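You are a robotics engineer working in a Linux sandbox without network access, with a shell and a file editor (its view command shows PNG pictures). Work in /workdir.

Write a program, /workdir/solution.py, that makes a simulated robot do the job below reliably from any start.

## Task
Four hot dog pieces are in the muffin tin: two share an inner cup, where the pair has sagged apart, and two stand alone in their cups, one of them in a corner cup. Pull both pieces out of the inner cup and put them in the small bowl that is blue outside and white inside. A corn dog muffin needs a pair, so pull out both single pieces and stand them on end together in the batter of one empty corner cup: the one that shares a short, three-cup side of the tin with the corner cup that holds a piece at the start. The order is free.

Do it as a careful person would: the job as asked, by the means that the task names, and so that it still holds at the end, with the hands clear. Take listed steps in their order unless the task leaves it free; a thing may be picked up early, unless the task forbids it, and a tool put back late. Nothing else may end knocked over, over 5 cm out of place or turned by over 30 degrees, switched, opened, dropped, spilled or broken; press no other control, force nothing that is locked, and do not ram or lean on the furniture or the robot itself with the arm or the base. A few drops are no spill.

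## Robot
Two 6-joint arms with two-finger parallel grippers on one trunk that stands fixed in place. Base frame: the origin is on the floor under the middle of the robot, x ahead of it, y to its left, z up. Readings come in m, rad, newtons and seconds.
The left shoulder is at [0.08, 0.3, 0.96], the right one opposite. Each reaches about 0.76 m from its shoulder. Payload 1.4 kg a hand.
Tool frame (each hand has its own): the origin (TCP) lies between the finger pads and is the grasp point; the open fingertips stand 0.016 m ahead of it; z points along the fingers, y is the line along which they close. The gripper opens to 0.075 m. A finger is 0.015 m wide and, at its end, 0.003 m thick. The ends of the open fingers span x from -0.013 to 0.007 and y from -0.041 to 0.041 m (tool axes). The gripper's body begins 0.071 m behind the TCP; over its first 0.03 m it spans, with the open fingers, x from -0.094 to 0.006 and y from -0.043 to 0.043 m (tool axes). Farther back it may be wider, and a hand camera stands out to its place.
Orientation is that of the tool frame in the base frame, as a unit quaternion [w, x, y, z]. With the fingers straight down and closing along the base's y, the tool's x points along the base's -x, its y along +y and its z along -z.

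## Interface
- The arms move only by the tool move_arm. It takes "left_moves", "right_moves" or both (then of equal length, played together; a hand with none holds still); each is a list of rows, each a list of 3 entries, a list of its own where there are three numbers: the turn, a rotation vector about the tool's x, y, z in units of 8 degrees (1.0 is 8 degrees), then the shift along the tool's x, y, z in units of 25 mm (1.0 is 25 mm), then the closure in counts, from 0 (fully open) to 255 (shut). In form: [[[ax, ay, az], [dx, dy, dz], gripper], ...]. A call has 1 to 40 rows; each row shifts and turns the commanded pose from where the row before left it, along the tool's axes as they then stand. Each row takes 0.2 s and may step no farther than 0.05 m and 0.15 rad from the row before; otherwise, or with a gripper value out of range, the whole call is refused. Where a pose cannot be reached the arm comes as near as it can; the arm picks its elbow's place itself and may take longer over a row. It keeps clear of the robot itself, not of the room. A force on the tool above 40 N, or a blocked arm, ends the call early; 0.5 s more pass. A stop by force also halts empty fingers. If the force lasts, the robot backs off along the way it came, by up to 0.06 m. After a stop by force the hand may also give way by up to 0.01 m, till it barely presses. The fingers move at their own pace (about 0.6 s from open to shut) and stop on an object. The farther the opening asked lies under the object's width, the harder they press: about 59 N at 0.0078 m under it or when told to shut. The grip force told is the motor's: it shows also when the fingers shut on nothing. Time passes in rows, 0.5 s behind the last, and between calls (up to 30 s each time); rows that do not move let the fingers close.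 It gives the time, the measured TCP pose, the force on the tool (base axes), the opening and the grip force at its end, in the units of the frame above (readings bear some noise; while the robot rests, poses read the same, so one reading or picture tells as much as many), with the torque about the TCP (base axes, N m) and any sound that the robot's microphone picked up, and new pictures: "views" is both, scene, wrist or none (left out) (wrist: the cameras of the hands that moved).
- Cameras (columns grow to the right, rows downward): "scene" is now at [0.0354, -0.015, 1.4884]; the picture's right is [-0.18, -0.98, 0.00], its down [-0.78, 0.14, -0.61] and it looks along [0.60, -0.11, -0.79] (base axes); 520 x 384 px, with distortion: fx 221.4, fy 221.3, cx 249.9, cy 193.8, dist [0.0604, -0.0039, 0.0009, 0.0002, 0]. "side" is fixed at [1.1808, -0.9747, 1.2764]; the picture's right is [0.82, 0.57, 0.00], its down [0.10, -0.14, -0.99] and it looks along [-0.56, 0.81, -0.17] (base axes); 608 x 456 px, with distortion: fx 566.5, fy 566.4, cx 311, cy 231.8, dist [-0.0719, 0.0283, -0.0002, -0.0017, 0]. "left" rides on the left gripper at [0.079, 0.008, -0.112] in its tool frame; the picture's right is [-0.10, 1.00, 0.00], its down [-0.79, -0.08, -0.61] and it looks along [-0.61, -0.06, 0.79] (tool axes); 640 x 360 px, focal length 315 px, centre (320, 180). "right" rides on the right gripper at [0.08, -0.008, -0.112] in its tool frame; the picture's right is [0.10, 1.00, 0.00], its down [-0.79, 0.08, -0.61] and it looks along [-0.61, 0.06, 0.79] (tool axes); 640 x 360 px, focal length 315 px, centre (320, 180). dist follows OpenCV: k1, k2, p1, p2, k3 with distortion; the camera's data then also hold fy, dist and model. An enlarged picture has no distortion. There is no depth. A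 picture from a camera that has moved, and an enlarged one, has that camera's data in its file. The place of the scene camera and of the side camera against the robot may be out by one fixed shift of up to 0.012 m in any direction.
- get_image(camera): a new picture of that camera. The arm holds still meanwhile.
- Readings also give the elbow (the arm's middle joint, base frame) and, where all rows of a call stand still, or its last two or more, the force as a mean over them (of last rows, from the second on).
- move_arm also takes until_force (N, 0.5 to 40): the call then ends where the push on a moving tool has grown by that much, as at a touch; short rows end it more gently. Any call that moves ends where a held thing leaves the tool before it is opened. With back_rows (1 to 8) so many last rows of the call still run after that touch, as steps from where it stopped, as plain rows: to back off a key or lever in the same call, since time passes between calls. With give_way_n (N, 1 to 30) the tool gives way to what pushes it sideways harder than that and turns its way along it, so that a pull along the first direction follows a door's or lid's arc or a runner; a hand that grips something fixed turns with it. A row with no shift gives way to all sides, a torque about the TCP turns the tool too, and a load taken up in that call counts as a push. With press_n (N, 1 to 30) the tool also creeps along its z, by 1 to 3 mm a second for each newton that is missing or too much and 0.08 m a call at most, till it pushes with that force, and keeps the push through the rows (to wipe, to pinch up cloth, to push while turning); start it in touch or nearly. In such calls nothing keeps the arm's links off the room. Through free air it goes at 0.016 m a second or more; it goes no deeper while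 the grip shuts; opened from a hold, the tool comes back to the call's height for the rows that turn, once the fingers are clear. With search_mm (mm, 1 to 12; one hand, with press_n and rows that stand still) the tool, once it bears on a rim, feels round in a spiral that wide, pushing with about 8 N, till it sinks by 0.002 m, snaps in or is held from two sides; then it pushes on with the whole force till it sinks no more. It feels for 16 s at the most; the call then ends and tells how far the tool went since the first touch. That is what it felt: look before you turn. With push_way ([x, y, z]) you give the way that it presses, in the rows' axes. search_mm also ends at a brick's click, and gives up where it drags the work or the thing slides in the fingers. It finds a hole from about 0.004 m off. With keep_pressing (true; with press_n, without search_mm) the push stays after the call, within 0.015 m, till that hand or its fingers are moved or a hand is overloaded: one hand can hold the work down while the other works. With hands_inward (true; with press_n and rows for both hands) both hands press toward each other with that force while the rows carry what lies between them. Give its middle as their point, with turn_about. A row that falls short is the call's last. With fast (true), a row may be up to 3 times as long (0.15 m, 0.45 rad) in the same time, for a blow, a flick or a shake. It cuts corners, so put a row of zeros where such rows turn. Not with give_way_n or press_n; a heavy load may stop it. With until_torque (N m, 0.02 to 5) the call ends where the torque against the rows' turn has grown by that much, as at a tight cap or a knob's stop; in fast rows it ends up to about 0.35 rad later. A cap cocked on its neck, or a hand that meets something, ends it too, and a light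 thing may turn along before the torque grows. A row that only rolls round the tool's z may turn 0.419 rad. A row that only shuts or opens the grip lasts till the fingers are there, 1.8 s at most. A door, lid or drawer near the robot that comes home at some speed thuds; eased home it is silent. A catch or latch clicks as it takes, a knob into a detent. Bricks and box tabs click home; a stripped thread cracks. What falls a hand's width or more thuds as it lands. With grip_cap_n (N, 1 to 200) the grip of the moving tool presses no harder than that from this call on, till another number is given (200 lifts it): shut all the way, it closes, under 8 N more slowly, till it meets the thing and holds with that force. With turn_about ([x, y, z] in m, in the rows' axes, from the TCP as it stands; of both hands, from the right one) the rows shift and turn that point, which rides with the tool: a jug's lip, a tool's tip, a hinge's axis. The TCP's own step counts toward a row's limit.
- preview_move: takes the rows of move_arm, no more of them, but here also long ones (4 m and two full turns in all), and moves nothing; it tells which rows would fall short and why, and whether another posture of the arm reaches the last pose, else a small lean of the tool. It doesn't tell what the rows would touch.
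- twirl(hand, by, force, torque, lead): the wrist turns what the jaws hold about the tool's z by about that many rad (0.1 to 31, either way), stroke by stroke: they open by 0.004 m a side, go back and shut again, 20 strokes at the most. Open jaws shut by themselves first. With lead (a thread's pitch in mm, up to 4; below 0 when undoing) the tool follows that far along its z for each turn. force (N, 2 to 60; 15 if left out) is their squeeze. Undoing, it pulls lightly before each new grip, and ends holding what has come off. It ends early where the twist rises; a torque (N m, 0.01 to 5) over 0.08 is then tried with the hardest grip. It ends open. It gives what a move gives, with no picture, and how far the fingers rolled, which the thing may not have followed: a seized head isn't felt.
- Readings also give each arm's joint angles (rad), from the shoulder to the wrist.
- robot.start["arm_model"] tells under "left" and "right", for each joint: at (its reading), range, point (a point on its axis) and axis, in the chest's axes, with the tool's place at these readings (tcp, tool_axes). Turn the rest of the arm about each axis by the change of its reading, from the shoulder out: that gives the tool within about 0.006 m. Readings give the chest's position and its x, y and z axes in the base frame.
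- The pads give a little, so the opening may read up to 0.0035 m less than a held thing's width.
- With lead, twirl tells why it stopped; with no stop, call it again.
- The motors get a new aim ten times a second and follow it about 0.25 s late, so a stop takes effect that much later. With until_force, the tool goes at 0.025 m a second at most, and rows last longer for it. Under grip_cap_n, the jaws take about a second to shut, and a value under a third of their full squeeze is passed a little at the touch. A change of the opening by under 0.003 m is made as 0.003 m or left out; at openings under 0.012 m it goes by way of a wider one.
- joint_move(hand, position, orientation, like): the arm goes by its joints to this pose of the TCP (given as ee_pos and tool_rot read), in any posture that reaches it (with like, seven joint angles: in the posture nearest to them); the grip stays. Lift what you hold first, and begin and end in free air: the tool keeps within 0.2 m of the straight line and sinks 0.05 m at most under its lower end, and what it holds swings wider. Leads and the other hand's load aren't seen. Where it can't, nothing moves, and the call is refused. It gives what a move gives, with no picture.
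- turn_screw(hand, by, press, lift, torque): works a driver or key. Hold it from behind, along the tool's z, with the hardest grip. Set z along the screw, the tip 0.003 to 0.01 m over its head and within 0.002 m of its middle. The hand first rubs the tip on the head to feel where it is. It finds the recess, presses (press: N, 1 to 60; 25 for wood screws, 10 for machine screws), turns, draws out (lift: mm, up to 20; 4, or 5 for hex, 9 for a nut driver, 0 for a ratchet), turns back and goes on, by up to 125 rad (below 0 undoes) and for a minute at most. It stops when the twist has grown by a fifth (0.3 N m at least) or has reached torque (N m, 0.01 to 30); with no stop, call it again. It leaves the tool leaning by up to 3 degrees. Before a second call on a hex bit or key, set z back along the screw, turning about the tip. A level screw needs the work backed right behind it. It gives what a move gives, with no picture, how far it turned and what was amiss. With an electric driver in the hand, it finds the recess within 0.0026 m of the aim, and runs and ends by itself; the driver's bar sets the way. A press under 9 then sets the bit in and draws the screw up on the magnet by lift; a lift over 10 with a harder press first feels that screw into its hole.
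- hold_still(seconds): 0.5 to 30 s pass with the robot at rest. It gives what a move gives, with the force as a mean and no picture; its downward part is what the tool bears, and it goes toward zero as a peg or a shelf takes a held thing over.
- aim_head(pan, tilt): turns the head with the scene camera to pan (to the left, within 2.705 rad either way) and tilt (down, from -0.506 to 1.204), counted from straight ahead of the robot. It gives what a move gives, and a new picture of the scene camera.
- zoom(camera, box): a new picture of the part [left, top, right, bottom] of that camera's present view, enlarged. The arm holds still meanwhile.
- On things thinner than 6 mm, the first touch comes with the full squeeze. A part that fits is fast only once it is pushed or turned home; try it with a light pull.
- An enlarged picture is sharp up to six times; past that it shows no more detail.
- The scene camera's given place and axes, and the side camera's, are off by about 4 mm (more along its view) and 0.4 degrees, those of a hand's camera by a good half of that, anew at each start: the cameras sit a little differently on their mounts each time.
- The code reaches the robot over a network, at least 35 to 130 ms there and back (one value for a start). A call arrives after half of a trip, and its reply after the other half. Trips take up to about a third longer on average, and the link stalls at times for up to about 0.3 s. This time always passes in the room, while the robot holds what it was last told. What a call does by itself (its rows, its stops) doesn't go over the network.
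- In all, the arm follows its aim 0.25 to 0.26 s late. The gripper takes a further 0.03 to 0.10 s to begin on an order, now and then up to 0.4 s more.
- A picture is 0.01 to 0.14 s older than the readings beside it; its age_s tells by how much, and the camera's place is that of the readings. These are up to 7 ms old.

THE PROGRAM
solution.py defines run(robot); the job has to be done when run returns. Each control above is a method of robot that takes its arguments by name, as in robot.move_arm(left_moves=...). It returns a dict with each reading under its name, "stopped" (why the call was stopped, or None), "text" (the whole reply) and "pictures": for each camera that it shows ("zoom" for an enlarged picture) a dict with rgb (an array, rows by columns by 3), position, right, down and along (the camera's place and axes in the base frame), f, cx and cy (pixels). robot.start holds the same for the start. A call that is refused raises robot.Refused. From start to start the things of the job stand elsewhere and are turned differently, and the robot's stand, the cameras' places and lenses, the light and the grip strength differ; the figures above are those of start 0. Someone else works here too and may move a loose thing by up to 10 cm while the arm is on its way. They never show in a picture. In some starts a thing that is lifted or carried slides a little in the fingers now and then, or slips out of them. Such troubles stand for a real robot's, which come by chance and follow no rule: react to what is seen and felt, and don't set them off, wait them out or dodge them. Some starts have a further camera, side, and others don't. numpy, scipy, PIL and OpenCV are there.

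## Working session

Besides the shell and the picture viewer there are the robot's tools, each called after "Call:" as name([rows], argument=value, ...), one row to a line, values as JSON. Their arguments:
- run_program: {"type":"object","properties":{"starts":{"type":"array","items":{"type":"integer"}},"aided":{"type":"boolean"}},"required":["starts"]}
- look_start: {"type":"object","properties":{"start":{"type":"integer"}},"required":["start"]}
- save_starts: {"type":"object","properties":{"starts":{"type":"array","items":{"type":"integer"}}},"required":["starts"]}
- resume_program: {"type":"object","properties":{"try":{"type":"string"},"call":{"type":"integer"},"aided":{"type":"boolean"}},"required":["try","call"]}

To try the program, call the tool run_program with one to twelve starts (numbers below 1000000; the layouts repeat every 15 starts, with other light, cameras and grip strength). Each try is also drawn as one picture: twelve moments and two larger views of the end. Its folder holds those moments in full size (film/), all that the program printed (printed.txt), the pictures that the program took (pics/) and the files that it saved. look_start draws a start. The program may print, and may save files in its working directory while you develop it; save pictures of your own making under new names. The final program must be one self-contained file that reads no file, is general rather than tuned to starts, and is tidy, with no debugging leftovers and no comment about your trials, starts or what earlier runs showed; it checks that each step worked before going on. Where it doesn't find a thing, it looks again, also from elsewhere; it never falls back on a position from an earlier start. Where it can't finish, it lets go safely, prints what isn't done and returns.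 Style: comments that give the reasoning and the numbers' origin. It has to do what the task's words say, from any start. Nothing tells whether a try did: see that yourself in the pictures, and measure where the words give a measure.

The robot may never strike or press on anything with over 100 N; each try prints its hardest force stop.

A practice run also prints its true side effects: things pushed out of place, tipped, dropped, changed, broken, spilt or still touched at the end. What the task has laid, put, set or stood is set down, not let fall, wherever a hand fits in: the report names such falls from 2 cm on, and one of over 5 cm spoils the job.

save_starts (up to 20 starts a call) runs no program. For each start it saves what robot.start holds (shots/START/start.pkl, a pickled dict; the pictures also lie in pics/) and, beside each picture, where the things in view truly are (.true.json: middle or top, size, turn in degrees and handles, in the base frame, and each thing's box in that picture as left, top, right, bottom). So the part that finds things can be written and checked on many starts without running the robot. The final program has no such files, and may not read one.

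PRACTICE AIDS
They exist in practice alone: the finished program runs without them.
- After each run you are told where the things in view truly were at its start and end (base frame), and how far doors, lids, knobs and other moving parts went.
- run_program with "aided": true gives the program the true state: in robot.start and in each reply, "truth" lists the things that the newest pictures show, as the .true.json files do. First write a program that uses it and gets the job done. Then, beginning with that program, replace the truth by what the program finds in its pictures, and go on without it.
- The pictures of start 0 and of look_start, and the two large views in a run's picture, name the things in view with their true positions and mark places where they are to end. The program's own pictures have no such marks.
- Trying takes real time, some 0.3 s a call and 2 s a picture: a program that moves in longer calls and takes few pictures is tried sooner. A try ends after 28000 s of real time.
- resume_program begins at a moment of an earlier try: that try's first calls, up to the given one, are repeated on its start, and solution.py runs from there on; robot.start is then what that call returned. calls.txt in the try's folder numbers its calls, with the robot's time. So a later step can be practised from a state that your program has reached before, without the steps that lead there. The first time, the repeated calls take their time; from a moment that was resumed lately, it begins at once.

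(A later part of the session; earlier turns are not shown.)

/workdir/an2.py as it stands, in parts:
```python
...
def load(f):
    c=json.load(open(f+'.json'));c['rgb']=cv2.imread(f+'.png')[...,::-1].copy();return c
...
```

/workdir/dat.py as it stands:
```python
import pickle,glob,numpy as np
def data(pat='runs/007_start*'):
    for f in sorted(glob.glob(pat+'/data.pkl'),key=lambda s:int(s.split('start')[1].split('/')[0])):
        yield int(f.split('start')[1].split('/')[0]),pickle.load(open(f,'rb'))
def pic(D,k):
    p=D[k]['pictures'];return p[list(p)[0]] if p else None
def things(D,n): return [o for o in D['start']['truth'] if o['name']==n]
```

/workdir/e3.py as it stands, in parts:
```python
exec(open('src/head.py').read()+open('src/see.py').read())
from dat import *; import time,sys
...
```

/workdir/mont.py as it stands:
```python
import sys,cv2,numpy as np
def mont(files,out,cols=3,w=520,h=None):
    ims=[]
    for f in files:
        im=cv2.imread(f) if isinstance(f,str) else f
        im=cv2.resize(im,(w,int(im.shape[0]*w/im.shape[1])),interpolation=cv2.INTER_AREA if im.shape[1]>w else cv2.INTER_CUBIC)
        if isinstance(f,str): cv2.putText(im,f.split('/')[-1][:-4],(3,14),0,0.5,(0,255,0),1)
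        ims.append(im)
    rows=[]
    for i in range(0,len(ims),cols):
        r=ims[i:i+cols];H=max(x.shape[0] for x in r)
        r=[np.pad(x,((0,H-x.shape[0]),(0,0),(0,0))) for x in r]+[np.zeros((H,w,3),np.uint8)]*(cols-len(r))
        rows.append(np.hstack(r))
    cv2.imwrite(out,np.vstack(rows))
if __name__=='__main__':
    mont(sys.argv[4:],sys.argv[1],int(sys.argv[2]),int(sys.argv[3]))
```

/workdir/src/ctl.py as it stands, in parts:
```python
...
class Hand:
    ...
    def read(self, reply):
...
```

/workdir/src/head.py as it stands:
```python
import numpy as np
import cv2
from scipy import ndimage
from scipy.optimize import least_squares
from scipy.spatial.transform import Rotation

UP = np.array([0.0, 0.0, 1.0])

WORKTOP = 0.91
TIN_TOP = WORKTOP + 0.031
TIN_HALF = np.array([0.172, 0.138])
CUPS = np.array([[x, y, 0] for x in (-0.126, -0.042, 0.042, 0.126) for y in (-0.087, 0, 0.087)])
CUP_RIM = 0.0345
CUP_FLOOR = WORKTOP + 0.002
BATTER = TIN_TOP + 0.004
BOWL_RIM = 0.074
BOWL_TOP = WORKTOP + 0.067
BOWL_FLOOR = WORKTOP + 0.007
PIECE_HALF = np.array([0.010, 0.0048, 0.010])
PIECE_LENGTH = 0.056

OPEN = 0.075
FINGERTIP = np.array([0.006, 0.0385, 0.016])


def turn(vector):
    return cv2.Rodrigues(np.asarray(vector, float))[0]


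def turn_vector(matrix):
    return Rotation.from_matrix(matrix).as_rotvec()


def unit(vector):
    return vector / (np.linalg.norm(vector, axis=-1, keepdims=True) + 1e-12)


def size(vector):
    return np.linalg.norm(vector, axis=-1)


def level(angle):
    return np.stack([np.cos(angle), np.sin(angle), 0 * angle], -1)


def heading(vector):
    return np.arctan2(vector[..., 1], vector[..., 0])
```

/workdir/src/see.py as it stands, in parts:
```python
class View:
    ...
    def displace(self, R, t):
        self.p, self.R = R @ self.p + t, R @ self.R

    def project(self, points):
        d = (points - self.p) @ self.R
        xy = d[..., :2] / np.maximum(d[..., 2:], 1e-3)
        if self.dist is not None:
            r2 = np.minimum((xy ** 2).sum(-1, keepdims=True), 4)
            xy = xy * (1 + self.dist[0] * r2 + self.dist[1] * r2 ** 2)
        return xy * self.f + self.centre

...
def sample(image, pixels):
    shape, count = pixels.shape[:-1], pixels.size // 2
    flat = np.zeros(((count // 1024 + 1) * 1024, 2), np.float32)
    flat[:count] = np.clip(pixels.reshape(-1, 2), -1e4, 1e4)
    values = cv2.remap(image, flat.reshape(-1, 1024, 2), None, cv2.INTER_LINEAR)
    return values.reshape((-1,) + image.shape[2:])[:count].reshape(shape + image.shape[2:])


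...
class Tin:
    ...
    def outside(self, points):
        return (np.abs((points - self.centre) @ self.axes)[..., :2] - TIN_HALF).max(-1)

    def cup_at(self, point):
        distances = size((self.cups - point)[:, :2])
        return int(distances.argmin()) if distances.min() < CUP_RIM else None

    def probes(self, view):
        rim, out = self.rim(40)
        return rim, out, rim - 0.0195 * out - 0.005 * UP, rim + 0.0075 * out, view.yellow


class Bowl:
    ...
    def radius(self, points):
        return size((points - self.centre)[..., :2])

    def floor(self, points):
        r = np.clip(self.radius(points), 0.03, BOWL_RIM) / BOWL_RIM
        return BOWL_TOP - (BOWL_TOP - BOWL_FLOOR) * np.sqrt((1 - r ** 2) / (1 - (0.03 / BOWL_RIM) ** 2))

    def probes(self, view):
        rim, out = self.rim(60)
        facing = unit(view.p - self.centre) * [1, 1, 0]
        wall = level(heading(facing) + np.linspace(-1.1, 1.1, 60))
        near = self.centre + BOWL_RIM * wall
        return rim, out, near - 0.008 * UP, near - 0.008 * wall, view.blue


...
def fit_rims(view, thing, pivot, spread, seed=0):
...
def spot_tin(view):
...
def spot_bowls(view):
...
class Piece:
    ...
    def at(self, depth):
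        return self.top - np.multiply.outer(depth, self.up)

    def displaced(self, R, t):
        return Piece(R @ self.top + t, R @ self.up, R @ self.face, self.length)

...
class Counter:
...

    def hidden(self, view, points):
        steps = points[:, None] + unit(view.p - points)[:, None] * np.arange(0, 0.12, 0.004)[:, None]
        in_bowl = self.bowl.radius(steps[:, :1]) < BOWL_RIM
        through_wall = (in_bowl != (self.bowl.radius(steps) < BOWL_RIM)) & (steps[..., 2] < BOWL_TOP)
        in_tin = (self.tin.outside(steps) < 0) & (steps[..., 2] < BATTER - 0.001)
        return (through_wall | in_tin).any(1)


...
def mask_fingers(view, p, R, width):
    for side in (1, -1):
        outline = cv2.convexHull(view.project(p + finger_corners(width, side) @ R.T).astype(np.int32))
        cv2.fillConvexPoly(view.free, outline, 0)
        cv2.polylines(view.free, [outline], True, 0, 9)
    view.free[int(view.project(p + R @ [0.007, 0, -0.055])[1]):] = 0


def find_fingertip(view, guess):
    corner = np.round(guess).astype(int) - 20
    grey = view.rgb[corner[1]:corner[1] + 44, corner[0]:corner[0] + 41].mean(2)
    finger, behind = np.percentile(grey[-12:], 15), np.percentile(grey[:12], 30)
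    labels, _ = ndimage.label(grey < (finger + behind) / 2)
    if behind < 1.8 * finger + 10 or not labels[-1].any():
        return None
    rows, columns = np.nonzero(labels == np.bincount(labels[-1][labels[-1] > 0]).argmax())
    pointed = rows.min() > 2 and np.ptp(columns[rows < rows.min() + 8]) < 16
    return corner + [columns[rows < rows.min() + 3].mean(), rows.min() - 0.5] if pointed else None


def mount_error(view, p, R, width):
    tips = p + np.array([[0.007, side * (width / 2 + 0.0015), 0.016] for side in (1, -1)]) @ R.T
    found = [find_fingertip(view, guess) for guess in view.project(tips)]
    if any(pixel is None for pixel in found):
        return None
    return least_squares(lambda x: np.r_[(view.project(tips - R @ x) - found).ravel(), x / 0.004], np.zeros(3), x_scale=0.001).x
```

```bash
cd /workdir && python3 - <<'E'
s=open('src/see.py').read()
s=s.replace("def find_fingertip(view, guess):","def find_fingertip(picture, guess):").replace("grey = view.rgb[corner[1]:corner[1] + 44, corner[0]:corner[0] + 41].mean(2)","grey = picture[corner[1]:corner[1] + 44, corner[0]:corner[0] + 41]")
s=s.replace("def mount_error(view, p, R, width):","def mount_error(view, brightest, p, R):").replace("side * (width / 2 + 0.0015)","side * (OPEN / 2 + 0.0015)").replace("find_fingertip(view, guess) for","find_fingertip(brightest, guess) for")
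s=s.replace("np.ptp(columns[rows < rows.min() + 8]) < 16","np.ptp(columns[rows < rows.min() + 8]) < 20")
s=s.replace("grey < (finger + behind) / 2","grey < 0.55 * finger + 0.45 * behind").replace("np.percentile(grey[-12:], 15)","np.percentile(grey[-12:], 20)")
open('src/see.py','w').write(s)
E
cat > e4.py <<'E'
exec(open('src/head.py').read()+open('src/see.py').read())
np.set_printoptions(suppress=True,precision=4,linewidth=200)
from dat import *
from mont import mont
def tool(r,h):
    w,x,y,z=r[h+'_tool_rot'];return np.array(r[h+'_ee_pos']),Rotation.from_quat([x,y,z,w]).as_matrix()
A={'left':[],'right':[]};ims=[]
for s,D in data():
    for h in A:
        o=[];br=0
        for k in('park_'+h,'look_'+h,'bowl_'+h):
            r=D[k];v=View(r['pictures'][h]);br=np.maximum(br,v.rgb.mean(2));e=mount_error(v,br,*tool(r,h));o.append(e)
            if k[0]=='l': ims.append(cv2.cvtColor(br[100:180,200:440].astype(np.uint8),8))
        print(s,h,*['-' if e is None else (e*1e3).round(1) for e in o])
        if e is not None:A[h].append(e)
for h in A: print(np.mean(A[h],0)*1e3,np.std(A[h],0)*1e3)
mont(ims,'my/r.png',4,360)
E
python3 e4.py
```

```text
0 left [ 2.  -0.4 -2.1] [ 1.6 -0.9 -1.7] [ 1.4 -0.7 -1.6]
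0 right - [-4.8 -0.7  5.1] [-5.   0.2  4.7]
1 left [1.4 1.3 3. ] [1.4 0.9 3.2] [ 1.  -0.1  2.8]
1 right [ 0.6  0.7 -1. ] [ 2.1 -0.4 -2.1] [ 1.6 -0.4 -1.4]
2 left - [-0.6 -1.6  2.4] [-0.5 -0.9  2.6]
2 right - [-0.2  1.8 -1. ] [ 0.1  2.1 -1.6]
4 left [0.9 1.  0.2] [1.2 1.8 0.2] [1.2 2.1 0.4]
4 right - - [2.  3.7 2.1]
5 left - [ 4.8  0.8 -1.1] [ 5.1  0.4 -1.6]
5 right [-3.4 -0.1  1.7] [-2.6  0.9  0.8] [-2.6  0.3  1. ]
6 left [-2.4  3.3  6.1] [-1.8  2.4  5.6] [-2.2  2.3  5.5]
6 right - [-0.5 -4.7  0.5] [-0.9 -5.5  0.7]
7 left - [ 1.4 -0.8  1.7] [ 1.5 -0.9  1.2]
7 right - [ 2.5 -0.3  1.2] [ 2.2 -0.6  1.1]
8 left [-3.1  3.   0.5] [-2.9  2.2  0.7] [-3.2  2.   0.1]
8 right [-0.2  0.   3.6] [ 0.4 -0.7  2.9] [ 0.4 -0.8  3.2]
9 left [-1.   0.1  1.8] [-0.9 -0.1  0.9] [-0.9 -0.4  0.6]
9 right [-1.   1.   1.9] [0.2 1.  1.1] [-0.2  0.8  1. ]
10 left [-1.2 -1.5  3.9] [-2.1 -1.9  4. ] [-2.1 -1.8  4.6]
10 right - - [-1.8 -2.3  0.3]
11 left - [ 0.6 -0.2  2. ] [0.7 0.  2.5]
11 right - - [-1.9  2.5  2.7]
12 left [-2.4 -1.7  1.2] [-3.  -0.9  1.8] [-2.1 -0.9  2.7]
12 right - - [-2.8  3.6  4.3]
[-0.0109  0.0875  1.6547] [2.2021 1.2971 2.1279]
[-0.7487  0.3214  1.5146] [2.0898 2.4748 1.9106]
```

View /workdir/my/r.png

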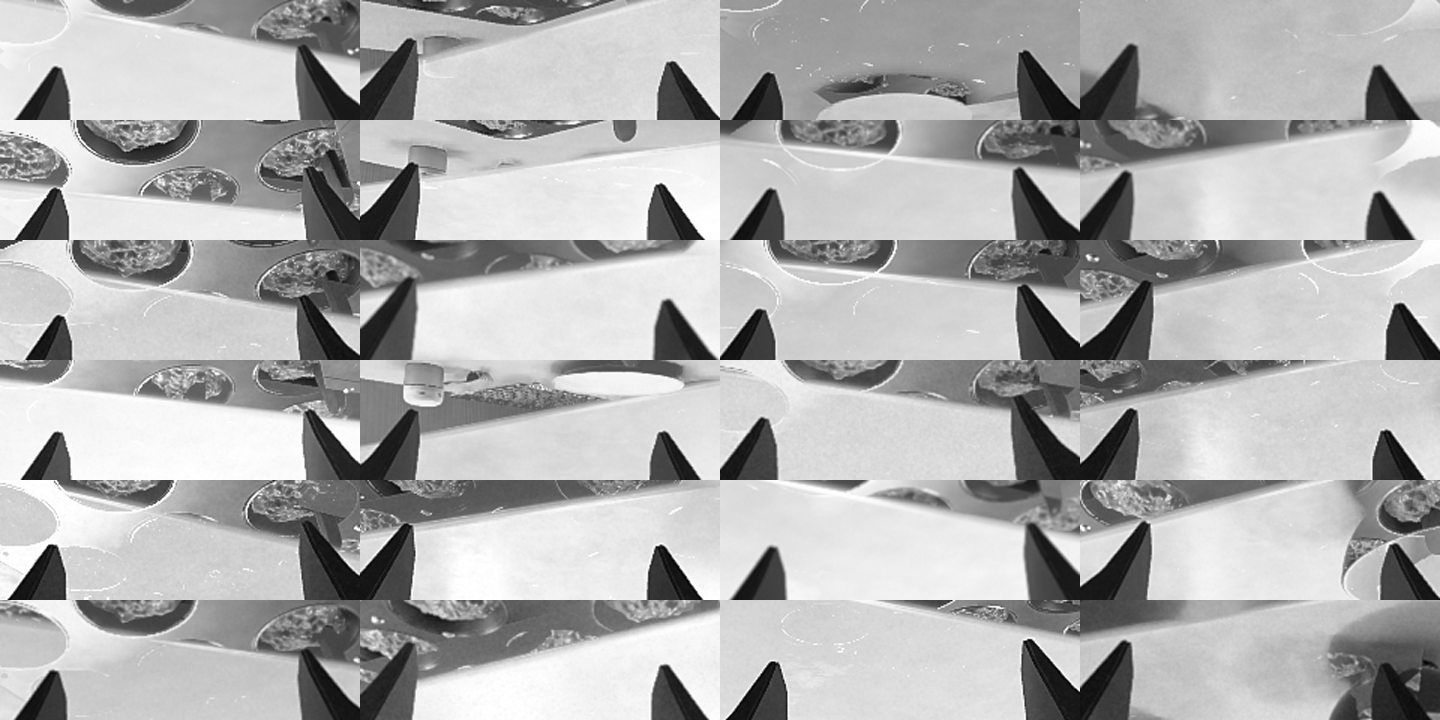

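```bash
cd /workdir && cp src/ctl.py src/ctl_old.py && sed -i 's/OPEN \/ 2 + 0.0015/OPEN \/ 2 + 0.0019/' src/see.py && sed -i '/^FINGERTIP/d' src/head.py && cat > src/ctl.py <<'E'


def tool_axes(yaw, tilt):
    ahead, side = level(np.asarray(yaw)), level(np.asarray(yaw) + np.pi / 2)
    fingers = np.sin(tilt)[..., None] * ahead - np.cos(tilt)[..., None] * UP
    return np.stack([np.cross(side, fingers), side, fingers], -1)


class Arm:
    JOINTS = [0, 1, 3, 4, 5, 6]

    def __init__(self, start, side):
        model = start["arm_model"][side]
        chest = np.array(start["chest position"])
        self.rest = np.array(model["at"])[self.JOINTS]
        self.points = np.array(model["point"])[self.JOINTS] + chest
        self.axes = unit(np.array(model["axis"])[self.JOINTS])
        self.cross = [np.cross(np.eye(3), axis) for axis in self.axes]
        self.tcp = np.array(model["tcp"]) + chest
        self.tool = Rotation.from_matrix(np.array(model["tool_axes"]).T).as_matrix()
        limits = np.array(model["range"])[self.JOINTS]
        self.low, self.high = limits[:, 0] + 0.05, limits[:, 1] - 0.05
        self.low[2] = 0.5

    def chain(self, q):
        R, t, points, axes = np.tile(np.eye(3), (len(q), 1, 1)), 0, [], []
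        for point, axis, K, angle in zip(self.points, self.axes, self.cross, (q - self.rest).T[..., None, None]):
            points.append(R @ point + t)
            axes.append(R @ axis)
            R = R @ (np.eye(3) + np.sin(angle) * K + (1 - np.cos(angle)) * K @ K)
            t = points[-1] - R @ point
        return R @ self.tcp + t, R @ self.tool, np.stack(points, 1), np.stack(axes, 1)

    def pose(self, q):
        p, R = self.chain(q[None])[:2]
        return p[0], R[0]

    def solve(self, p, R, q):
        q = np.tile(np.clip(q, self.low, self.high), (len(p), 1))
        for _ in range(30):
            here, axes_now, points, axes = self.chain(q)
            error = np.c_[p - here, 0.04 * turn_vector(R @ axes_now.transpose(0, 2, 1))]
            J = np.concatenate([np.cross(axes, here[:, None] - points), 0.04 * axes], 2)
            for _ in range(2):
                step = np.linalg.solve(J @ J.transpose(0, 2, 1) + 2e-5 * np.eye(6), J @ error[..., None])[..., 0]
                J[((q <= self.low) & (step < 0)) | ((q >= self.high) & (step > 0))] = 0
            largest = np.abs(step).max(1, keepdims=True)
            if largest.max() < 2e-4:
                break
            q = np.clip(q + step * 0.3 / np.maximum(largest, 0.3), self.low, self.high)
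        return q, size(error)


class Setback(Exception):
    pass


class Hand:
    def __init__(self, robot, side):
        self.robot, self.side, self.arm = robot, side, Arm(robot.start, side)
        self.sign = 1 if side == "left" else -1
        self.shoulder = self.arm.points[0]
        self.shift, self.twist = np.zeros(3), np.eye(3)
        self.mount, self.brightest = np.zeros(3), 0
        self.closure = 0
        self.read(robot.start)
        self.aim = self.arm.pose(self.q)
        self.lag = np.c_[np.zeros(6), [0.003, 0.012, 0.012, 0.008, 0.007, 0.007]]
        self.lag_cov = np.tile(np.diag([0.006 ** 2, 0.003 ** 2]), (6, 1, 1))
        self.way = np.zeros(6)

    def read(self, reply):
        self.q = np.array(reply[self.side + "_joint angles"])[Arm.JOINTS]
        w, x, y, z = reply[self.side + "_tool_rot"]
        self.read_p = np.array(reply[self.side + "_ee_pos"])
        self.read_R = Rotation.from_quat([x, y, z, w]).as_matrix()
        self.width = reply[self.side + "_width"]
        self.squeeze = reply[self.side + "_grasp_force"]

    @property
    def p(self):
        return self.read_p + self.shift

    @property
    def R(self):
        return self.read_R @ self.twist

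    def joints_for(self, p, R):
        return self.arm.solve(p - self.shift, R @ self.twist.T, self.q)

    def send(self, rows):
        reply = self.robot.move_arm(**{self.side + "_moves": rows})
        self.read(reply)
        if reply["stopped"] or any("out of reach" in key for key in reply):
            self.aim = self.read_p, self.read_R
            self.way[:] = 0
            raise Setback(f"the {self.side} arm stopped: {reply['stopped'] or 'out of reach'}")

    def rows_to(self, p, R):
        p0, R0 = self.aim
        spin = turn_vector(R0.T @ R)
        count = int(max(size(p - p0) / 0.045, size(spin) / 0.14)) + 1
        self.aim = p, R
        return [[(np.degrees(spin) / count / 8).tolist(), ((p - p0) @ R0 @ turn(spin * i / count) / count / 0.025).tolist(),
                 self.closure] for i in range(count)]

    def follow(self, path):
        rows, anchor, q0 = [], self.q.copy(), self.q.copy()
        for q in path:
            moving = np.abs(q - anchor) > 0.0015
            self.way[moving] = np.sign(q - anchor)[moving]
            anchor[moving] = q[moving]
            lead = np.clip(q + self.lag[:, 0] + self.way * self.lag[:, 1], self.arm.low - 0.025, self.arm.high + 0.025)
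            rows += self.rows_to(*self.arm.pose(lead))
        for i in range(0, len(rows), 40):
            self.send(rows[i:i + 40])
        for j in np.flatnonzero((self.q - q0) * self.way > 0.003):
            h = np.array([1.0, self.way[j]])
            cov = self.lag_cov[j] + np.diag([0.002 ** 2, 0.0005 ** 2])
            gain = cov @ h / (h @ cov @ h + 0.003 ** 2)
            self.lag[j] += gain * np.clip(lead[j] - self.q[j] - h @ self.lag[j], -0.01, 0.01)
            self.lag_cov[j] = cov - np.outer(gain, h @ cov)

    def move(self, *poses, step=0.03):
        path, p0, R0 = [], self.p, self.R
        for p, R in poses:
            spin = turn_vector(R0.T @ R)
            count = int(max(size(p - p0) / step, size(spin) / min(0.12, 6 * step))) + 1
            path += [(p0 + s * (p - p0), R0 @ turn(s * spin)) for s in np.arange(1, count + 1) / count]
            p0, R0 = p, R
        self.follow(self.joints_for(*map(np.array, zip(*path)))[0])

    def settle(self, p, R):
        for _ in range(3):
            if size(self.p - p) < 0.0015:
                break
            self.move((p, R))

    def jaws(self, *widths):
        closures = [int(round(255 * (1 - np.clip(width / OPEN, 0, 1)))) for width in widths]
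        self.closure = closures[-1]
        self.send([[[0, 0, 0], [0, 0, 0], closure] for closure in closures])

    def view(self):
        reply = self.robot.get_image(camera=self.side)
        self.read(reply)
        view = View(reply["pictures"][self.side])
        if self.width > OPEN - 0.001:
            self.brightest = np.maximum(self.brightest, view.rgb.mean(2))
            error = mount_error(view, self.brightest, self.read_p, self.read_R)
            if error is not None:
                self.mount = error
        view.p += self.read_R @ self.mount
        R = self.R @ self.read_R.T
        view.displace(R, self.p - R @ self.read_p)
        mask_fingers(view, self.p, self.R, self.width)
        return view

    def register(self, view, thing, spread, least):
        for seed in range(3):
            (R, t), quality = fit_rims(view, thing, self.p, spread, seed)
            p = R.T @ (self.p - t)
            if quality > least and size(p - self.p) < 3.5 * spread[0]:
                view.displace(R.T, -R.T @ t)
                self.shift, self.twist = p - self.read_p, self.read_R.T @ R.T @ self.R
                return True
        return False
E
cat > src/job.py <<'E'


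GRASP = np.array([-0.002, 0, 0.001])
TIP = np.array([0.007, 0, 0.016])
CAMERA = np.array([0.079, 0, -0.112])
HOVER = WORKTOP + 0.14
TILTS = np.radians(np.arange(10, 66, 2.5))
SWINGS = np.radians(np.arange(-45, 46, 7.5))
FIRST_FIT = np.array([0.01] * 3 + [0.05] * 3)
NEXT_FIT = np.array([0.006] * 3 + [0.025] * 3)


def hand_points(width):
    back = np.array([0, 0.006, 0.013, 0.022, 0.033, 0.046, 0.06, 0.078])
    fingers = [np.c_[x, side * (width / 2 + thickness), 0.016 - back] for side in (1, -1)
               for x in (0.007 + 0 * back, 0.001 - 0.9 * back) for thickness in (0 * back, 0.003 + 0.27 * back)]
    body = [[0.006, y, z] for y in (-0.043, -0.02, 0, 0.02, 0.043) for z in (-0.071, -0.1, -0.13)]
    stalk = [[x, 0, -0.118] for x in (0.025, 0.045, 0.065)]
    camera = [[0.083, y, -0.118] for y in (-0.018, 0, 0.018)]
    points = np.concatenate(fingers + [body, stalk, camera])
    radii = 0.001 + 0.05 * size(points - TIP)
    radii[:64] -= 0.05 * width / 2
    radii[-3:] += 0.014
    return points, radii


def grid(*values):
    return [v.ravel() for v in np.meshgrid(*values)]


def off_line(a, b):
    return np.abs((a - b + np.pi / 2) % np.pi - np.pi / 2)


class Job:
    def __init__(self, robot):
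        self.robot = robot
        self.hands = [Hand(robot, "left"), Hand(robot, "right")]
        self.counter = Counter(None, None)
        self.pieces = {}
        self.scene = None
        self.scene_fix = np.eye(3), np.zeros(3)

    def park(self, hand):
        yaw = hand.sign * np.radians(25)
        home = np.r_[(hand.shoulder + 0.28 * level(yaw))[:2], HOVER + 0.02]
        if size(hand.p - home) > 0.03:
            lifted = [(np.r_[hand.p[:2], HOVER], hand.R)] if hand.p[2] < HOVER - 0.01 else []
            hand.move(*lifted, (home, tool_axes(yaw, np.radians(38))), step=0.04)

    def zoom(self, centre, half):
        pixels = self.scene.project(centre + np.array(grid(*[(-h, h) for h in half])).T)
        box = np.clip([np.floor(pixels.min(0)), np.ceil(pixels.max(0))], 0, self.scene.red.shape[::-1])
        view = View(self.robot.zoom(camera="scene", box=box.astype(int).ravel().tolist())["pictures"]["zoom"])
        view.displace(*self.scene_fix)
        return view

    def scene_views(self):
        for pan, tilt in ((0, 0.8), (0.35, 0.85), (-0.35, 0.85), (0, 1.0)):
            self.scene = View(self.robot.aim_head(pan=pan, tilt=tilt)["pictures"]["scene"])
            yield self.scene

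    def locate(self, known, spot, fit, name):
        found = fit(known) if known else None
        if found is None:
            guesses = (guess for view in self.scene_views() for guess in spot(view))
            found = next((found for found in map(fit, guesses) if found is not None), None)
        if found is None:
            raise Setback(f"the {name} is not to be seen")
        return found

    def fit_tin(self, guess):
        self.scene_fix = np.eye(3), np.zeros(3)
        view = self.zoom(guess.centre, np.abs(guess.axes[:, :2]) @ TIN_HALF + 0.025)
        (R, t), quality = fit_rims(view, guess, guess.centre, np.array([0.008, 0.008, 0.006, 0.01, 0.01, 0.04]))
        if quality < 0.76:
            return None
        tin = Tin(R @ guess.centre + t, heading(R @ guess.axes[:, 0]))
        fix = tin.axes @ (R @ guess.axes).T
        self.scene_fix = fix, tin.centre - fix @ (R @ guess.centre + t)
        view.displace(*self.scene_fix)
        old = self.counter.tin
        if old is not None:
            if np.cos(tin.yaw - old.yaw) < 0:
                tin = Tin(tin.centre, tin.yaw + np.pi)
            R = tin.axes @ old.axes.T
            for name, piece in self.pieces.items():
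                if old.outside(piece.middle) < 0:
                    self.pieces[name] = piece.displaced(R, tin.centre - R @ old.centre)
        self.counter.tin = tin
        return view

    def fit_bowl(self, guess):
        view = self.zoom(guess.centre - 0.03 * UP, [0.1, 0.1, 0.035])
        (R, t), quality = fit_rims(view, guess, guess.centre, np.array([0.012, 0.012, 0.003, 0.002, 0.002, 0.002]))
        bowl = Bowl(R @ guess.centre + t)
        _, _, wall, inside, blue = bowl.probes(view)
        if quality < 0.7 or np.median(sample(blue, view.project(wall)) - sample(blue, view.project(inside))) < 0.2:
            return None
        self.counter.bowl = bowl
        return view

    def locate_both(self):
        for hand in self.hands:
            self.park(hand)
        return (self.locate(self.counter.tin, lambda view: [spot_tin(view)[1]], self.fit_tin, "muffin tin"),
                self.locate(self.counter.bowl, lambda view: [b for _, b in spot_bowls(view)], self.fit_bowl, "blue bowl"))

    def look(self, hand, target, swing=0.0):
        yaw, tilt, distance = grid(-hand.sign * np.radians(np.arange(0, 66, 5)), np.radians(np.arange(25, 51, 5)), [0.3, 0.34, 0.38])
        R = tool_axes(yaw, tilt)
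        p = target - distance[:, None] * tool_axes(yaw, tilt + np.radians(21))[:, :, 2] - R @ CAMERA
        cost = self.reach_cost(hand, p, R) + ((np.abs(yaw) - np.radians(50) - swing) / 0.25) ** 2 + ((tilt - 0.55) / 0.2) ** 2 + (distance - 0.3) / 0.05
        hand.move((p[cost.argmin()], R[cost.argmin()]), step=0.04)
        view = hand.view()
        good = hand.register(view, self.counter.tin, FIRST_FIT, 0.5)
        self.park(hand)
        return [view] if good else []

    def reach_cost(self, hand, p, R):
        q, miss = hand.joints_for(p, R)
        return np.where((miss < 0.001) & (q[:, 2] > 0.56), (np.maximum(0.85 - q[:, 2], 0) / 0.2) ** 2, np.inf)

    def pose_cost(self, hand, p, R, width, pieces):
        points, radii = hand_points(width)
        points = p[:, None] + points @ R.transpose(0, 2, 1)
        gaps = np.min([self.counter.clearance(points)] + [piece.distance(points) for piece in pieces], 0) - radii
        cost = np.where(gaps.min(1) > -0.001, (np.maximum(0.015 - gaps[:, 64:].min(1), 0) / 0.01) ** 2, np.inf)
        free = np.isfinite(cost)
        if free.any():
            cost[free] += self.reach_cost(hand, p[free], R[free])
        return cost

    def others(self, *names):
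        return [piece for name, piece in self.pieces.items() if name not in names]

    def grasps(self, hand, name):
        piece, tin = self.pieces[name], self.counter.tin
        yaw, tilt = grid(heading(piece.top - hand.shoulder) + SWINGS, TILTS)
        R, side = tool_axes(yaw, tilt), level(yaw + np.pi / 2)
        neck = piece.at(np.clip((piece.top[2] - TIN_TOP) / max(piece.up[2], 0.3), 0.01, piece.length))
        head = piece.at(0.01)
        cup = tin.cups[size(tin.cups - neck).argmin()]
        root = cup + (neck - cup) * min(1, 0.018 / size((neck - cup)[:2]))
        span = np.sort([side @ piece.top, side @ neck], 0)
        half = size(side @ piece.axes[:, :2] * PIECE_HALF[:2]) + 0.009
        middle = np.clip(side @ root, span[1] + half - OPEN / 2, span[0] - half + OPEN / 2)
        width = 2 * (np.abs(span - middle).max(0) + half)
        point = head + side * (middle - side @ head)[:, None]
        point[:, 2] = np.maximum(piece.top[2] - 0.006, TIN_TOP + 0.0025 - (R @ (TIP - GRASP))[:, 2])
        p = point - R @ GRASP
        skew = off_line(yaw + np.pi / 2, heading(piece.face))
        width = float(min(np.median(width[skew <= skew.min() + 0.5]), OPEN))
        cost = self.pose_cost(hand, p, R, width, self.others(name)) + (skew / 0.5) ** 2 + (skew / 0.8) ** 8 + ((tilt - 0.6) / 0.5) ** 2
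        return cost, p, R, width

    def as_held(self, piece, p, R):
        up = unit((piece.up @ R) * [1, 0, 1])
        top = (piece.top - p) @ R * [1, 0, 1]
        length = (piece.top[2] - CUP_FLOOR) / piece.up[2] if piece.lean < 0.4 else piece.length
        return Piece(top, up, np.array([0.0, 1, 0]), np.clip(length, 0.045, 0.068))

    def stand_pose(self, hand, name, held, cup):
        centre = self.counter.tin.cups[cup]
        there = [p for p in self.others(name) if self.counter.tin.cup_at(p.at(0.03)) == cup]
        yaw, lean = grid(heading(centre - hand.shoulder) + SWINGS, np.radians([0, -4, 4, -8, 8, -12, 12]))
        R, side = tool_axes(yaw, np.arctan2(-held.up[0], -held.up[2]) + lean), level(yaw + np.pi / 2)
        cost = (lean / 0.06) ** 2 + (off_line(yaw, self.counter.tin.yaw) / 1.2) ** 2
        if there:
            mate = there[0].at(0.012)
            foot = mate - side * 0.02 * np.sign(side @ (mate - centre))[:, None]
            cost += (off_line(yaw + np.pi / 2, heading(there[0].face)) / 0.2) ** 2
        else:
            foot = centre + side * (0.01 if cup == self.goal and name in self.singles else 0)
        p = np.c_[foot[:, :2], np.full(len(foot), CUP_FLOOR)] - R @ held.foot
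        p[:, 2] = np.maximum(p[:, 2], TIN_TOP + 0.001 - (R @ TIP)[:, 2])
        cost += self.pose_cost(hand, p, R, 0.015, [piece for piece in self.others(name) if piece not in there])
        return cost.min(), p[cost.argmin()], R[cost.argmin()]

    def bowl_pose(self, hand, name, held):
        bowl = self.counter.bowl
        yaw, tilt, back, aside = grid(heading(bowl.centre - hand.shoulder) + SWINGS[::2], TILTS[::2], [0, 0.02], [-0.015, 0.015])
        R = tool_axes(yaw, tilt)
        foot = bowl.centre - back[:, None] * level(yaw) + aside[:, None] * level(yaw + np.pi / 2)
        foot[:, 2] = bowl.floor(foot) + 0.004
        p = foot - R @ held.foot
        up = R @ held.up
        cost = self.pose_cost(hand, p, R, 0.025, self.others(name)) + (size(up + 0.35 * level(yaw) - UP) / 0.5) ** 2 + back / 0.02
        if len(self.in_bowl):
            cost += (np.maximum(0.02 - size((foot[:, None] - self.in_bowl)[..., :2]).min(1), 0) / 0.01) ** 2
        return cost.min(), p[cost.argmin()], R[cost.argmin()]

    def placing(self, hand, name, held, cup):
        return self.bowl_pose(hand, name, held) if cup is None else self.stand_pose(hand, name, held, cup)

    def route(self, hand, name, cup):
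        cost, p, R, width = self.grasps(hand, name)
        best = np.inf, None, None, None
        for row in np.arange(cost.size).reshape(len(TILTS), -1):
            k = row[cost[row].argmin()]
            if cost[k] < best[0]:
                total = cost[k] + self.placing(hand, name, self.as_held(self.pieces[name], p[k], R[k]), cup)[0]
                if total < best[0]:
                    best = total, p[k], R[k], width
        return best
E
python3 - <<'E'
s=open('/workdir/src/see.py').read()
s=s.replace("""    def hidden(self, view, points):""","""    def clearance(self, points):
        z = points[..., 2]
        tin = np.maximum(self.tin.outside(points), z - TIN_TOP)
        angle = np.linspace(0.45, np.pi / 2, 16)
        profile = np.c_[BOWL_RIM * np.sin(angle), BOWL_TOP - 0.066 * np.cos(angle)]
        bowl = size(np.stack([self.bowl.radius(points), z], -1)[..., None, :] - profile).min(-1) - 0.005
        return np.min([z - WORKTOP, tin, bowl], 0)

    def hidden(self, view, points):""")
open('/workdir/src/see.py','w').write(s)
E
cat > e5.py <<'E'
exec(''.join(open('src/%s.py'%n).read() for n in('head','see','ctl','job')))
import pickle,json,glob,time
np.set_printoptions(suppress=True,precision=3,linewidth=200)
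class Rb: pass
def job(s):
    r=Rb();r.start=pickle.load(open('shots/%d/start.pkl'%s,'rb'))
    T=[o for f in glob.glob('shots/%d/pics/*.true.json'%s) for o in (lambda j:j if isinstance(j,list) else j['things'])(json.load(open(f)))]
    c=np.array([o for o in T if o['name']=='muffin tin'][0]['centre']);b=[o for o in T if o['name']=='cereal bowl'][0]['centre'];c[2]=0
    J=Job(r);J.counter=Counter(Tin(c,0),Bowl(b));J.goal=0;J.singles=['C','D'];J.in_bowl=[]
    for n,t,u,f in(('A',(-.039,.005,.9715),(-.1,-.12,1),97),('B',(-.0487,-.0418,.9595),(-.22,-.63,.74),93),('C',(-.115,.1015,.9655),(-.03,.07,1),82),('D',(-.034,.104,.9733),(-.11,.13,1),72)):
        J.pieces[n]=Piece(c+t,np.array(u,float),level(np.radians(f)))
    return J,c,b
def ang(R): return '%4.0f/%2.0f'%(np.degrees(heading(R[:,1]))-90,np.degrees(np.arccos(-R[2,2]))) if R is not None else '   -   '
if __name__=='__main__':
  for s in range(15):
    J,c,b=job(s);print(s,c[:2],b[:2],end=' ');t0=time.time()
    for n,cups in(('A',(None,0)),('B',(None,0)),('C',(0,)),('D',(0,))):
        print('\n   ',n,end=' ')
        for cup in cups:
            for h in J.hands:
                cost,p,R,w=J.route(h,n,cup);print(h.side[0],'bowl' if cup is None else 'cup ','%5.1f'%cost,ang(R),end=' ')
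                print(ang(J.placing(h,n,J.as_held(J.pieces[n],p,R),cup)[2] if R is not None else None),end=' | ')
        del J.pieces[n]
    print('%.1fs'%(time.time()-t0))
E
python3 e5.py
```

```text
0 [0.735 0.15 ] [0.604, -0.172] 
    A l bowl   inf    -       -    | r bowl   inf    -       -    | l cup    2.0   -5/52   -1/47 | r cup    inf    -       -    | 
    B l bowl   inf    -       -    | r bowl   inf    -       -    | l cup    5.0   -2/52  -16/42 | r cup    inf    -       -    | 
    C l cup    0.2   -5/45   -8/43 | r cup    inf    -       -    | 
    D l cup    0.9  -12/52   -1/45 | r cup    inf    -       -    | 1.2s
1 [0.598 0.15 ] [0.518, -0.202] 
    A l bowl   0.2    6/45  -63/60 | r bowl   inf    -       -    | l cup    0.0    6/35    0/29 | r cup    inf    -       -    | 
    B l bowl   inf    -       -    | r bowl   1.9   40/50   -3/30 | l cup    0.2   16/48    0/20 | r cup   15.5   32/52   34/29 | 
    C l cup    0.0   -7/35    0/33 | r cup    8.2   38/63   -4/64 | 
    D l cup    0.0  -20/35    0/27 | r cup    inf    -       -    | 3.0s
2 [0.72  0.133] [0.624, -0.147] 
    A l bowl   inf    -       -    | r bowl   inf    -       -    | l cup    1.3    0/52   -3/47 | r cup    inf    -       -    | 
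    B l bowl   inf    -       -    | r bowl   inf    -       -    | l cup    3.7   -4/50  -18/41 | r cup    inf    -       -    | 
    C l cup    0.1   -7/45   -3/43 | r cup    inf    -       -    | 
    D l cup    0.4  -13/50  -10/42 | r cup    inf    -       -    | 1.4s
3 [0.624 0.05 ] [0.464, -0.208] 
    A l bowl   0.1    5/43  -37/55 | r bowl   0.9   27/50   43/60 | l cup    0.1    5/43  -15/36 | r cup    0.9   27/50    1/42 | 
    B l bowl   0.3    8/45  -52/50 | r bowl   0.2   23/45   -2/35 | l cup    2.4   -7/40  -23/33 | r cup    1.7   16/48   16/24 | 
    C l cup    0.0  -11/38   -8/35 | r cup    1.2    8/60    1/59 | 
    D l cup    0.1  -15/43  -15/34 | r cup    inf    -       -    | 2.5s
4 [0.619 0.05 ] [0.556, -0.256] 
    A l bowl   inf    -       -    | r bowl   0.7   19/50  -10/60 | l cup    0.1    5/43   -8/36 | r cup    0.7   19/50    1/42 | 
    B l bowl   inf    -       -    | r bowl   0.2   16/45    5/35 | l cup    3.3   -7/38  -30/31 | r cup    1.4   16/50   24/22 | 
    C l cup    0.0  -11/38   -8/35 | r cup    1.2    8/60    1/59 | 
    D l cup    0.1  -16/43   -8/34 | r cup    inf    -       -    | 3.1s
5 [0.67  0.093] [0.594, -0.211] 
    A l bowl   inf    -       -    | r bowl   inf    -       -    | l cup    0.2    3/48   -1/41 | r cup    inf    -       -    | 
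    B l bowl   inf    -       -    | r bowl   inf    -       -    | l cup    2.9   -1/45  -31/34 | r cup    inf    -       -    | 
    C l cup    0.1   -5/40   -1/38 | r cup    8.0   30/65    2/62 | 
    D l cup    0.2  -18/45  -16/37 | r cup    inf    -       -    | 2.0s
6 [0.625 0.1  ] [0.655, -0.218] 
    A l bowl   inf    -       -    | r bowl   4.4   30/55  -37/60 | l cup    0.0   10/40   -3/33 | r cup    4.4   30/55   -2/47 | 
    B l bowl   inf    -       -    | r bowl   1.1   27/50    8/40 | l cup    3.2   -3/35  -33/25 | r cup    5.5   20/52   35/27 | 
    C l cup    0.0   -5/35   -3/33 | r cup    3.2   26/60   -2/60 | 
    D l cup    0.0  -18/38   -3/29 | r cup    inf    -       -    | 3.3s
7 [0.72  0.189] [0.676, -0.149] 
    A l bowl   inf    -       -    | r bowl   inf    -       -    | l cup    0.4    5/50    2/44 | r cup    inf    -       -    | 
    B l bowl   inf    -       -    | r bowl   inf    -       -    | l cup    3.0    1/48  -20/34 | r cup    inf    -       -    | 
    C l cup    0.0   -8/40    2/38 | r cup    inf    -       -    | 
    D l cup    0.3  -16/50    2/42 | r cup    inf    -       -    | 1.4s
8 [0.67  0.081] [0.591, -0.232] 
    A l bowl   inf    -       -    | r bowl   inf    -       -    | l cup    0.3    2/48   -2/42 | r cup    inf    -       -    | 
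    B l bowl   inf    -       -    | r bowl   4.3   31/52   37/35 | l cup    3.7   -2/45  -32/34 | r cup   22.4   69/63   31/32 | 
    C l cup    0.1   -6/40  -10/38 | r cup    5.5   29/63    1/63 | 
    D l cup    0.2  -19/48  -10/39 | r cup    inf    -       -    | 2.1s
9 [0.67  0.043] [0.568, -0.251] 
    A l bowl   inf    -       -    | r bowl   5.2   31/55  -24/60 | l cup    0.6   -1/50  -13/44 | r cup    5.2   31/55   -2/47 | 
    B l bowl   inf    -       -    | r bowl   1.3   28/50   21/35 | l cup    2.4  -13/48  -28/42 | r cup    8.0   21/52   20/30 | 
    C l cup    0.2  -10/45  -13/43 | r cup    1.9   19/60   -2/60 | 
    D l cup    0.5  -22/50  -28/41 | r cup    inf    -       -    | 2.0s
10 [ 0.67  -0.056] [0.536, -0.358] 
    A l bowl   inf    -       -    | r bowl   0.4    9/50  -22/60 | l cup    7.5  -32/55  -42/54 | r cup    0.3    9/50    3/43 | 
    B l bowl   inf    -       -    | r bowl   0.1   20/43   -7/30 | l cup    inf    -       -    | r cup    2.2   20/48   18/22 | 
    C l cup    0.8   -5/58  -27/55 | r cup    0.4   -3/52    3/51 | 
    D l cup    2.4  -39/65  -35/56 | r cup    inf    -       -    | 2.2s
11 [0.67  0.148] [0.599, -0.207] 
    A l bowl   inf    -       -    | r bowl   inf    -       -    | l cup    0.1    8/43    4/36 | r cup    inf    -       -    | 
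    B l bowl   inf    -       -    | r bowl   inf    -       -    | l cup    4.3   -4/38  -26/28 | r cup    inf    -       -    | 
    C l cup    0.0   -6/35    4/33 | r cup    inf    -       -    | 
    D l cup    0.0  -20/40   -4/32 | r cup    inf    -       -    | 2.4s
12 [ 0.67  -0.097] [0.627, -0.399] 
    A l bowl   inf    -       -    | r bowl   0.2   13/45  -40/55 | l cup    inf    -       -    | r cup    0.2   13/45   -2/38 | 
    B l bowl   inf    -       -    | r bowl   0.1   16/40  -10/35 | l cup    inf    -       -    | r cup    0.9   16/50    6/22 | 
    C l cup    2.5   -8/63  -38/60 | r cup    0.2   -6/45   -2/43 | 
    D l cup    4.2  -34/65  -38/60 | r cup    3.6   13/55   -2/51 | 1.7s
13 [0.673 0.15 ] [0.538, -0.195] 
    A l bowl   0.2    8/45  -46/60 | r bowl   inf    -       -    | l cup    0.1    8/45   -3/38 | r cup    inf    -       -    | 
    B l bowl   inf    -       -    | r bowl   inf    -       -    | l cup    3.8    4/43  -26/27 | r cup    inf    -       -    | 
    C l cup    0.0   -6/35   -3/33 | r cup    inf    -       -    | 
    D l cup    0.1  -20/40   -3/32 | r cup    inf    -       -    | 1.7s
14 [0.622 0.1  ] [0.616, -0.196] 
    A l bowl   inf    -       -    | r bowl   4.0   30/55  -19/60 | l cup    0.0   10/38   -3/31 | r cup    4.0   30/55   -2/47 | 
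    B l bowl   inf    -       -    | r bowl   1.0   27/50   26/35 | l cup    3.1   20/50  -26/24 | r cup    5.1   20/52   36/27 | 
    C l cup    0.0   -5/35   -3/33 | r cup    2.9   26/60   -2/60 | 
    D l cup    0.0  -18/38   -3/29 | r cup    inf    -       -    | 3.7s
```

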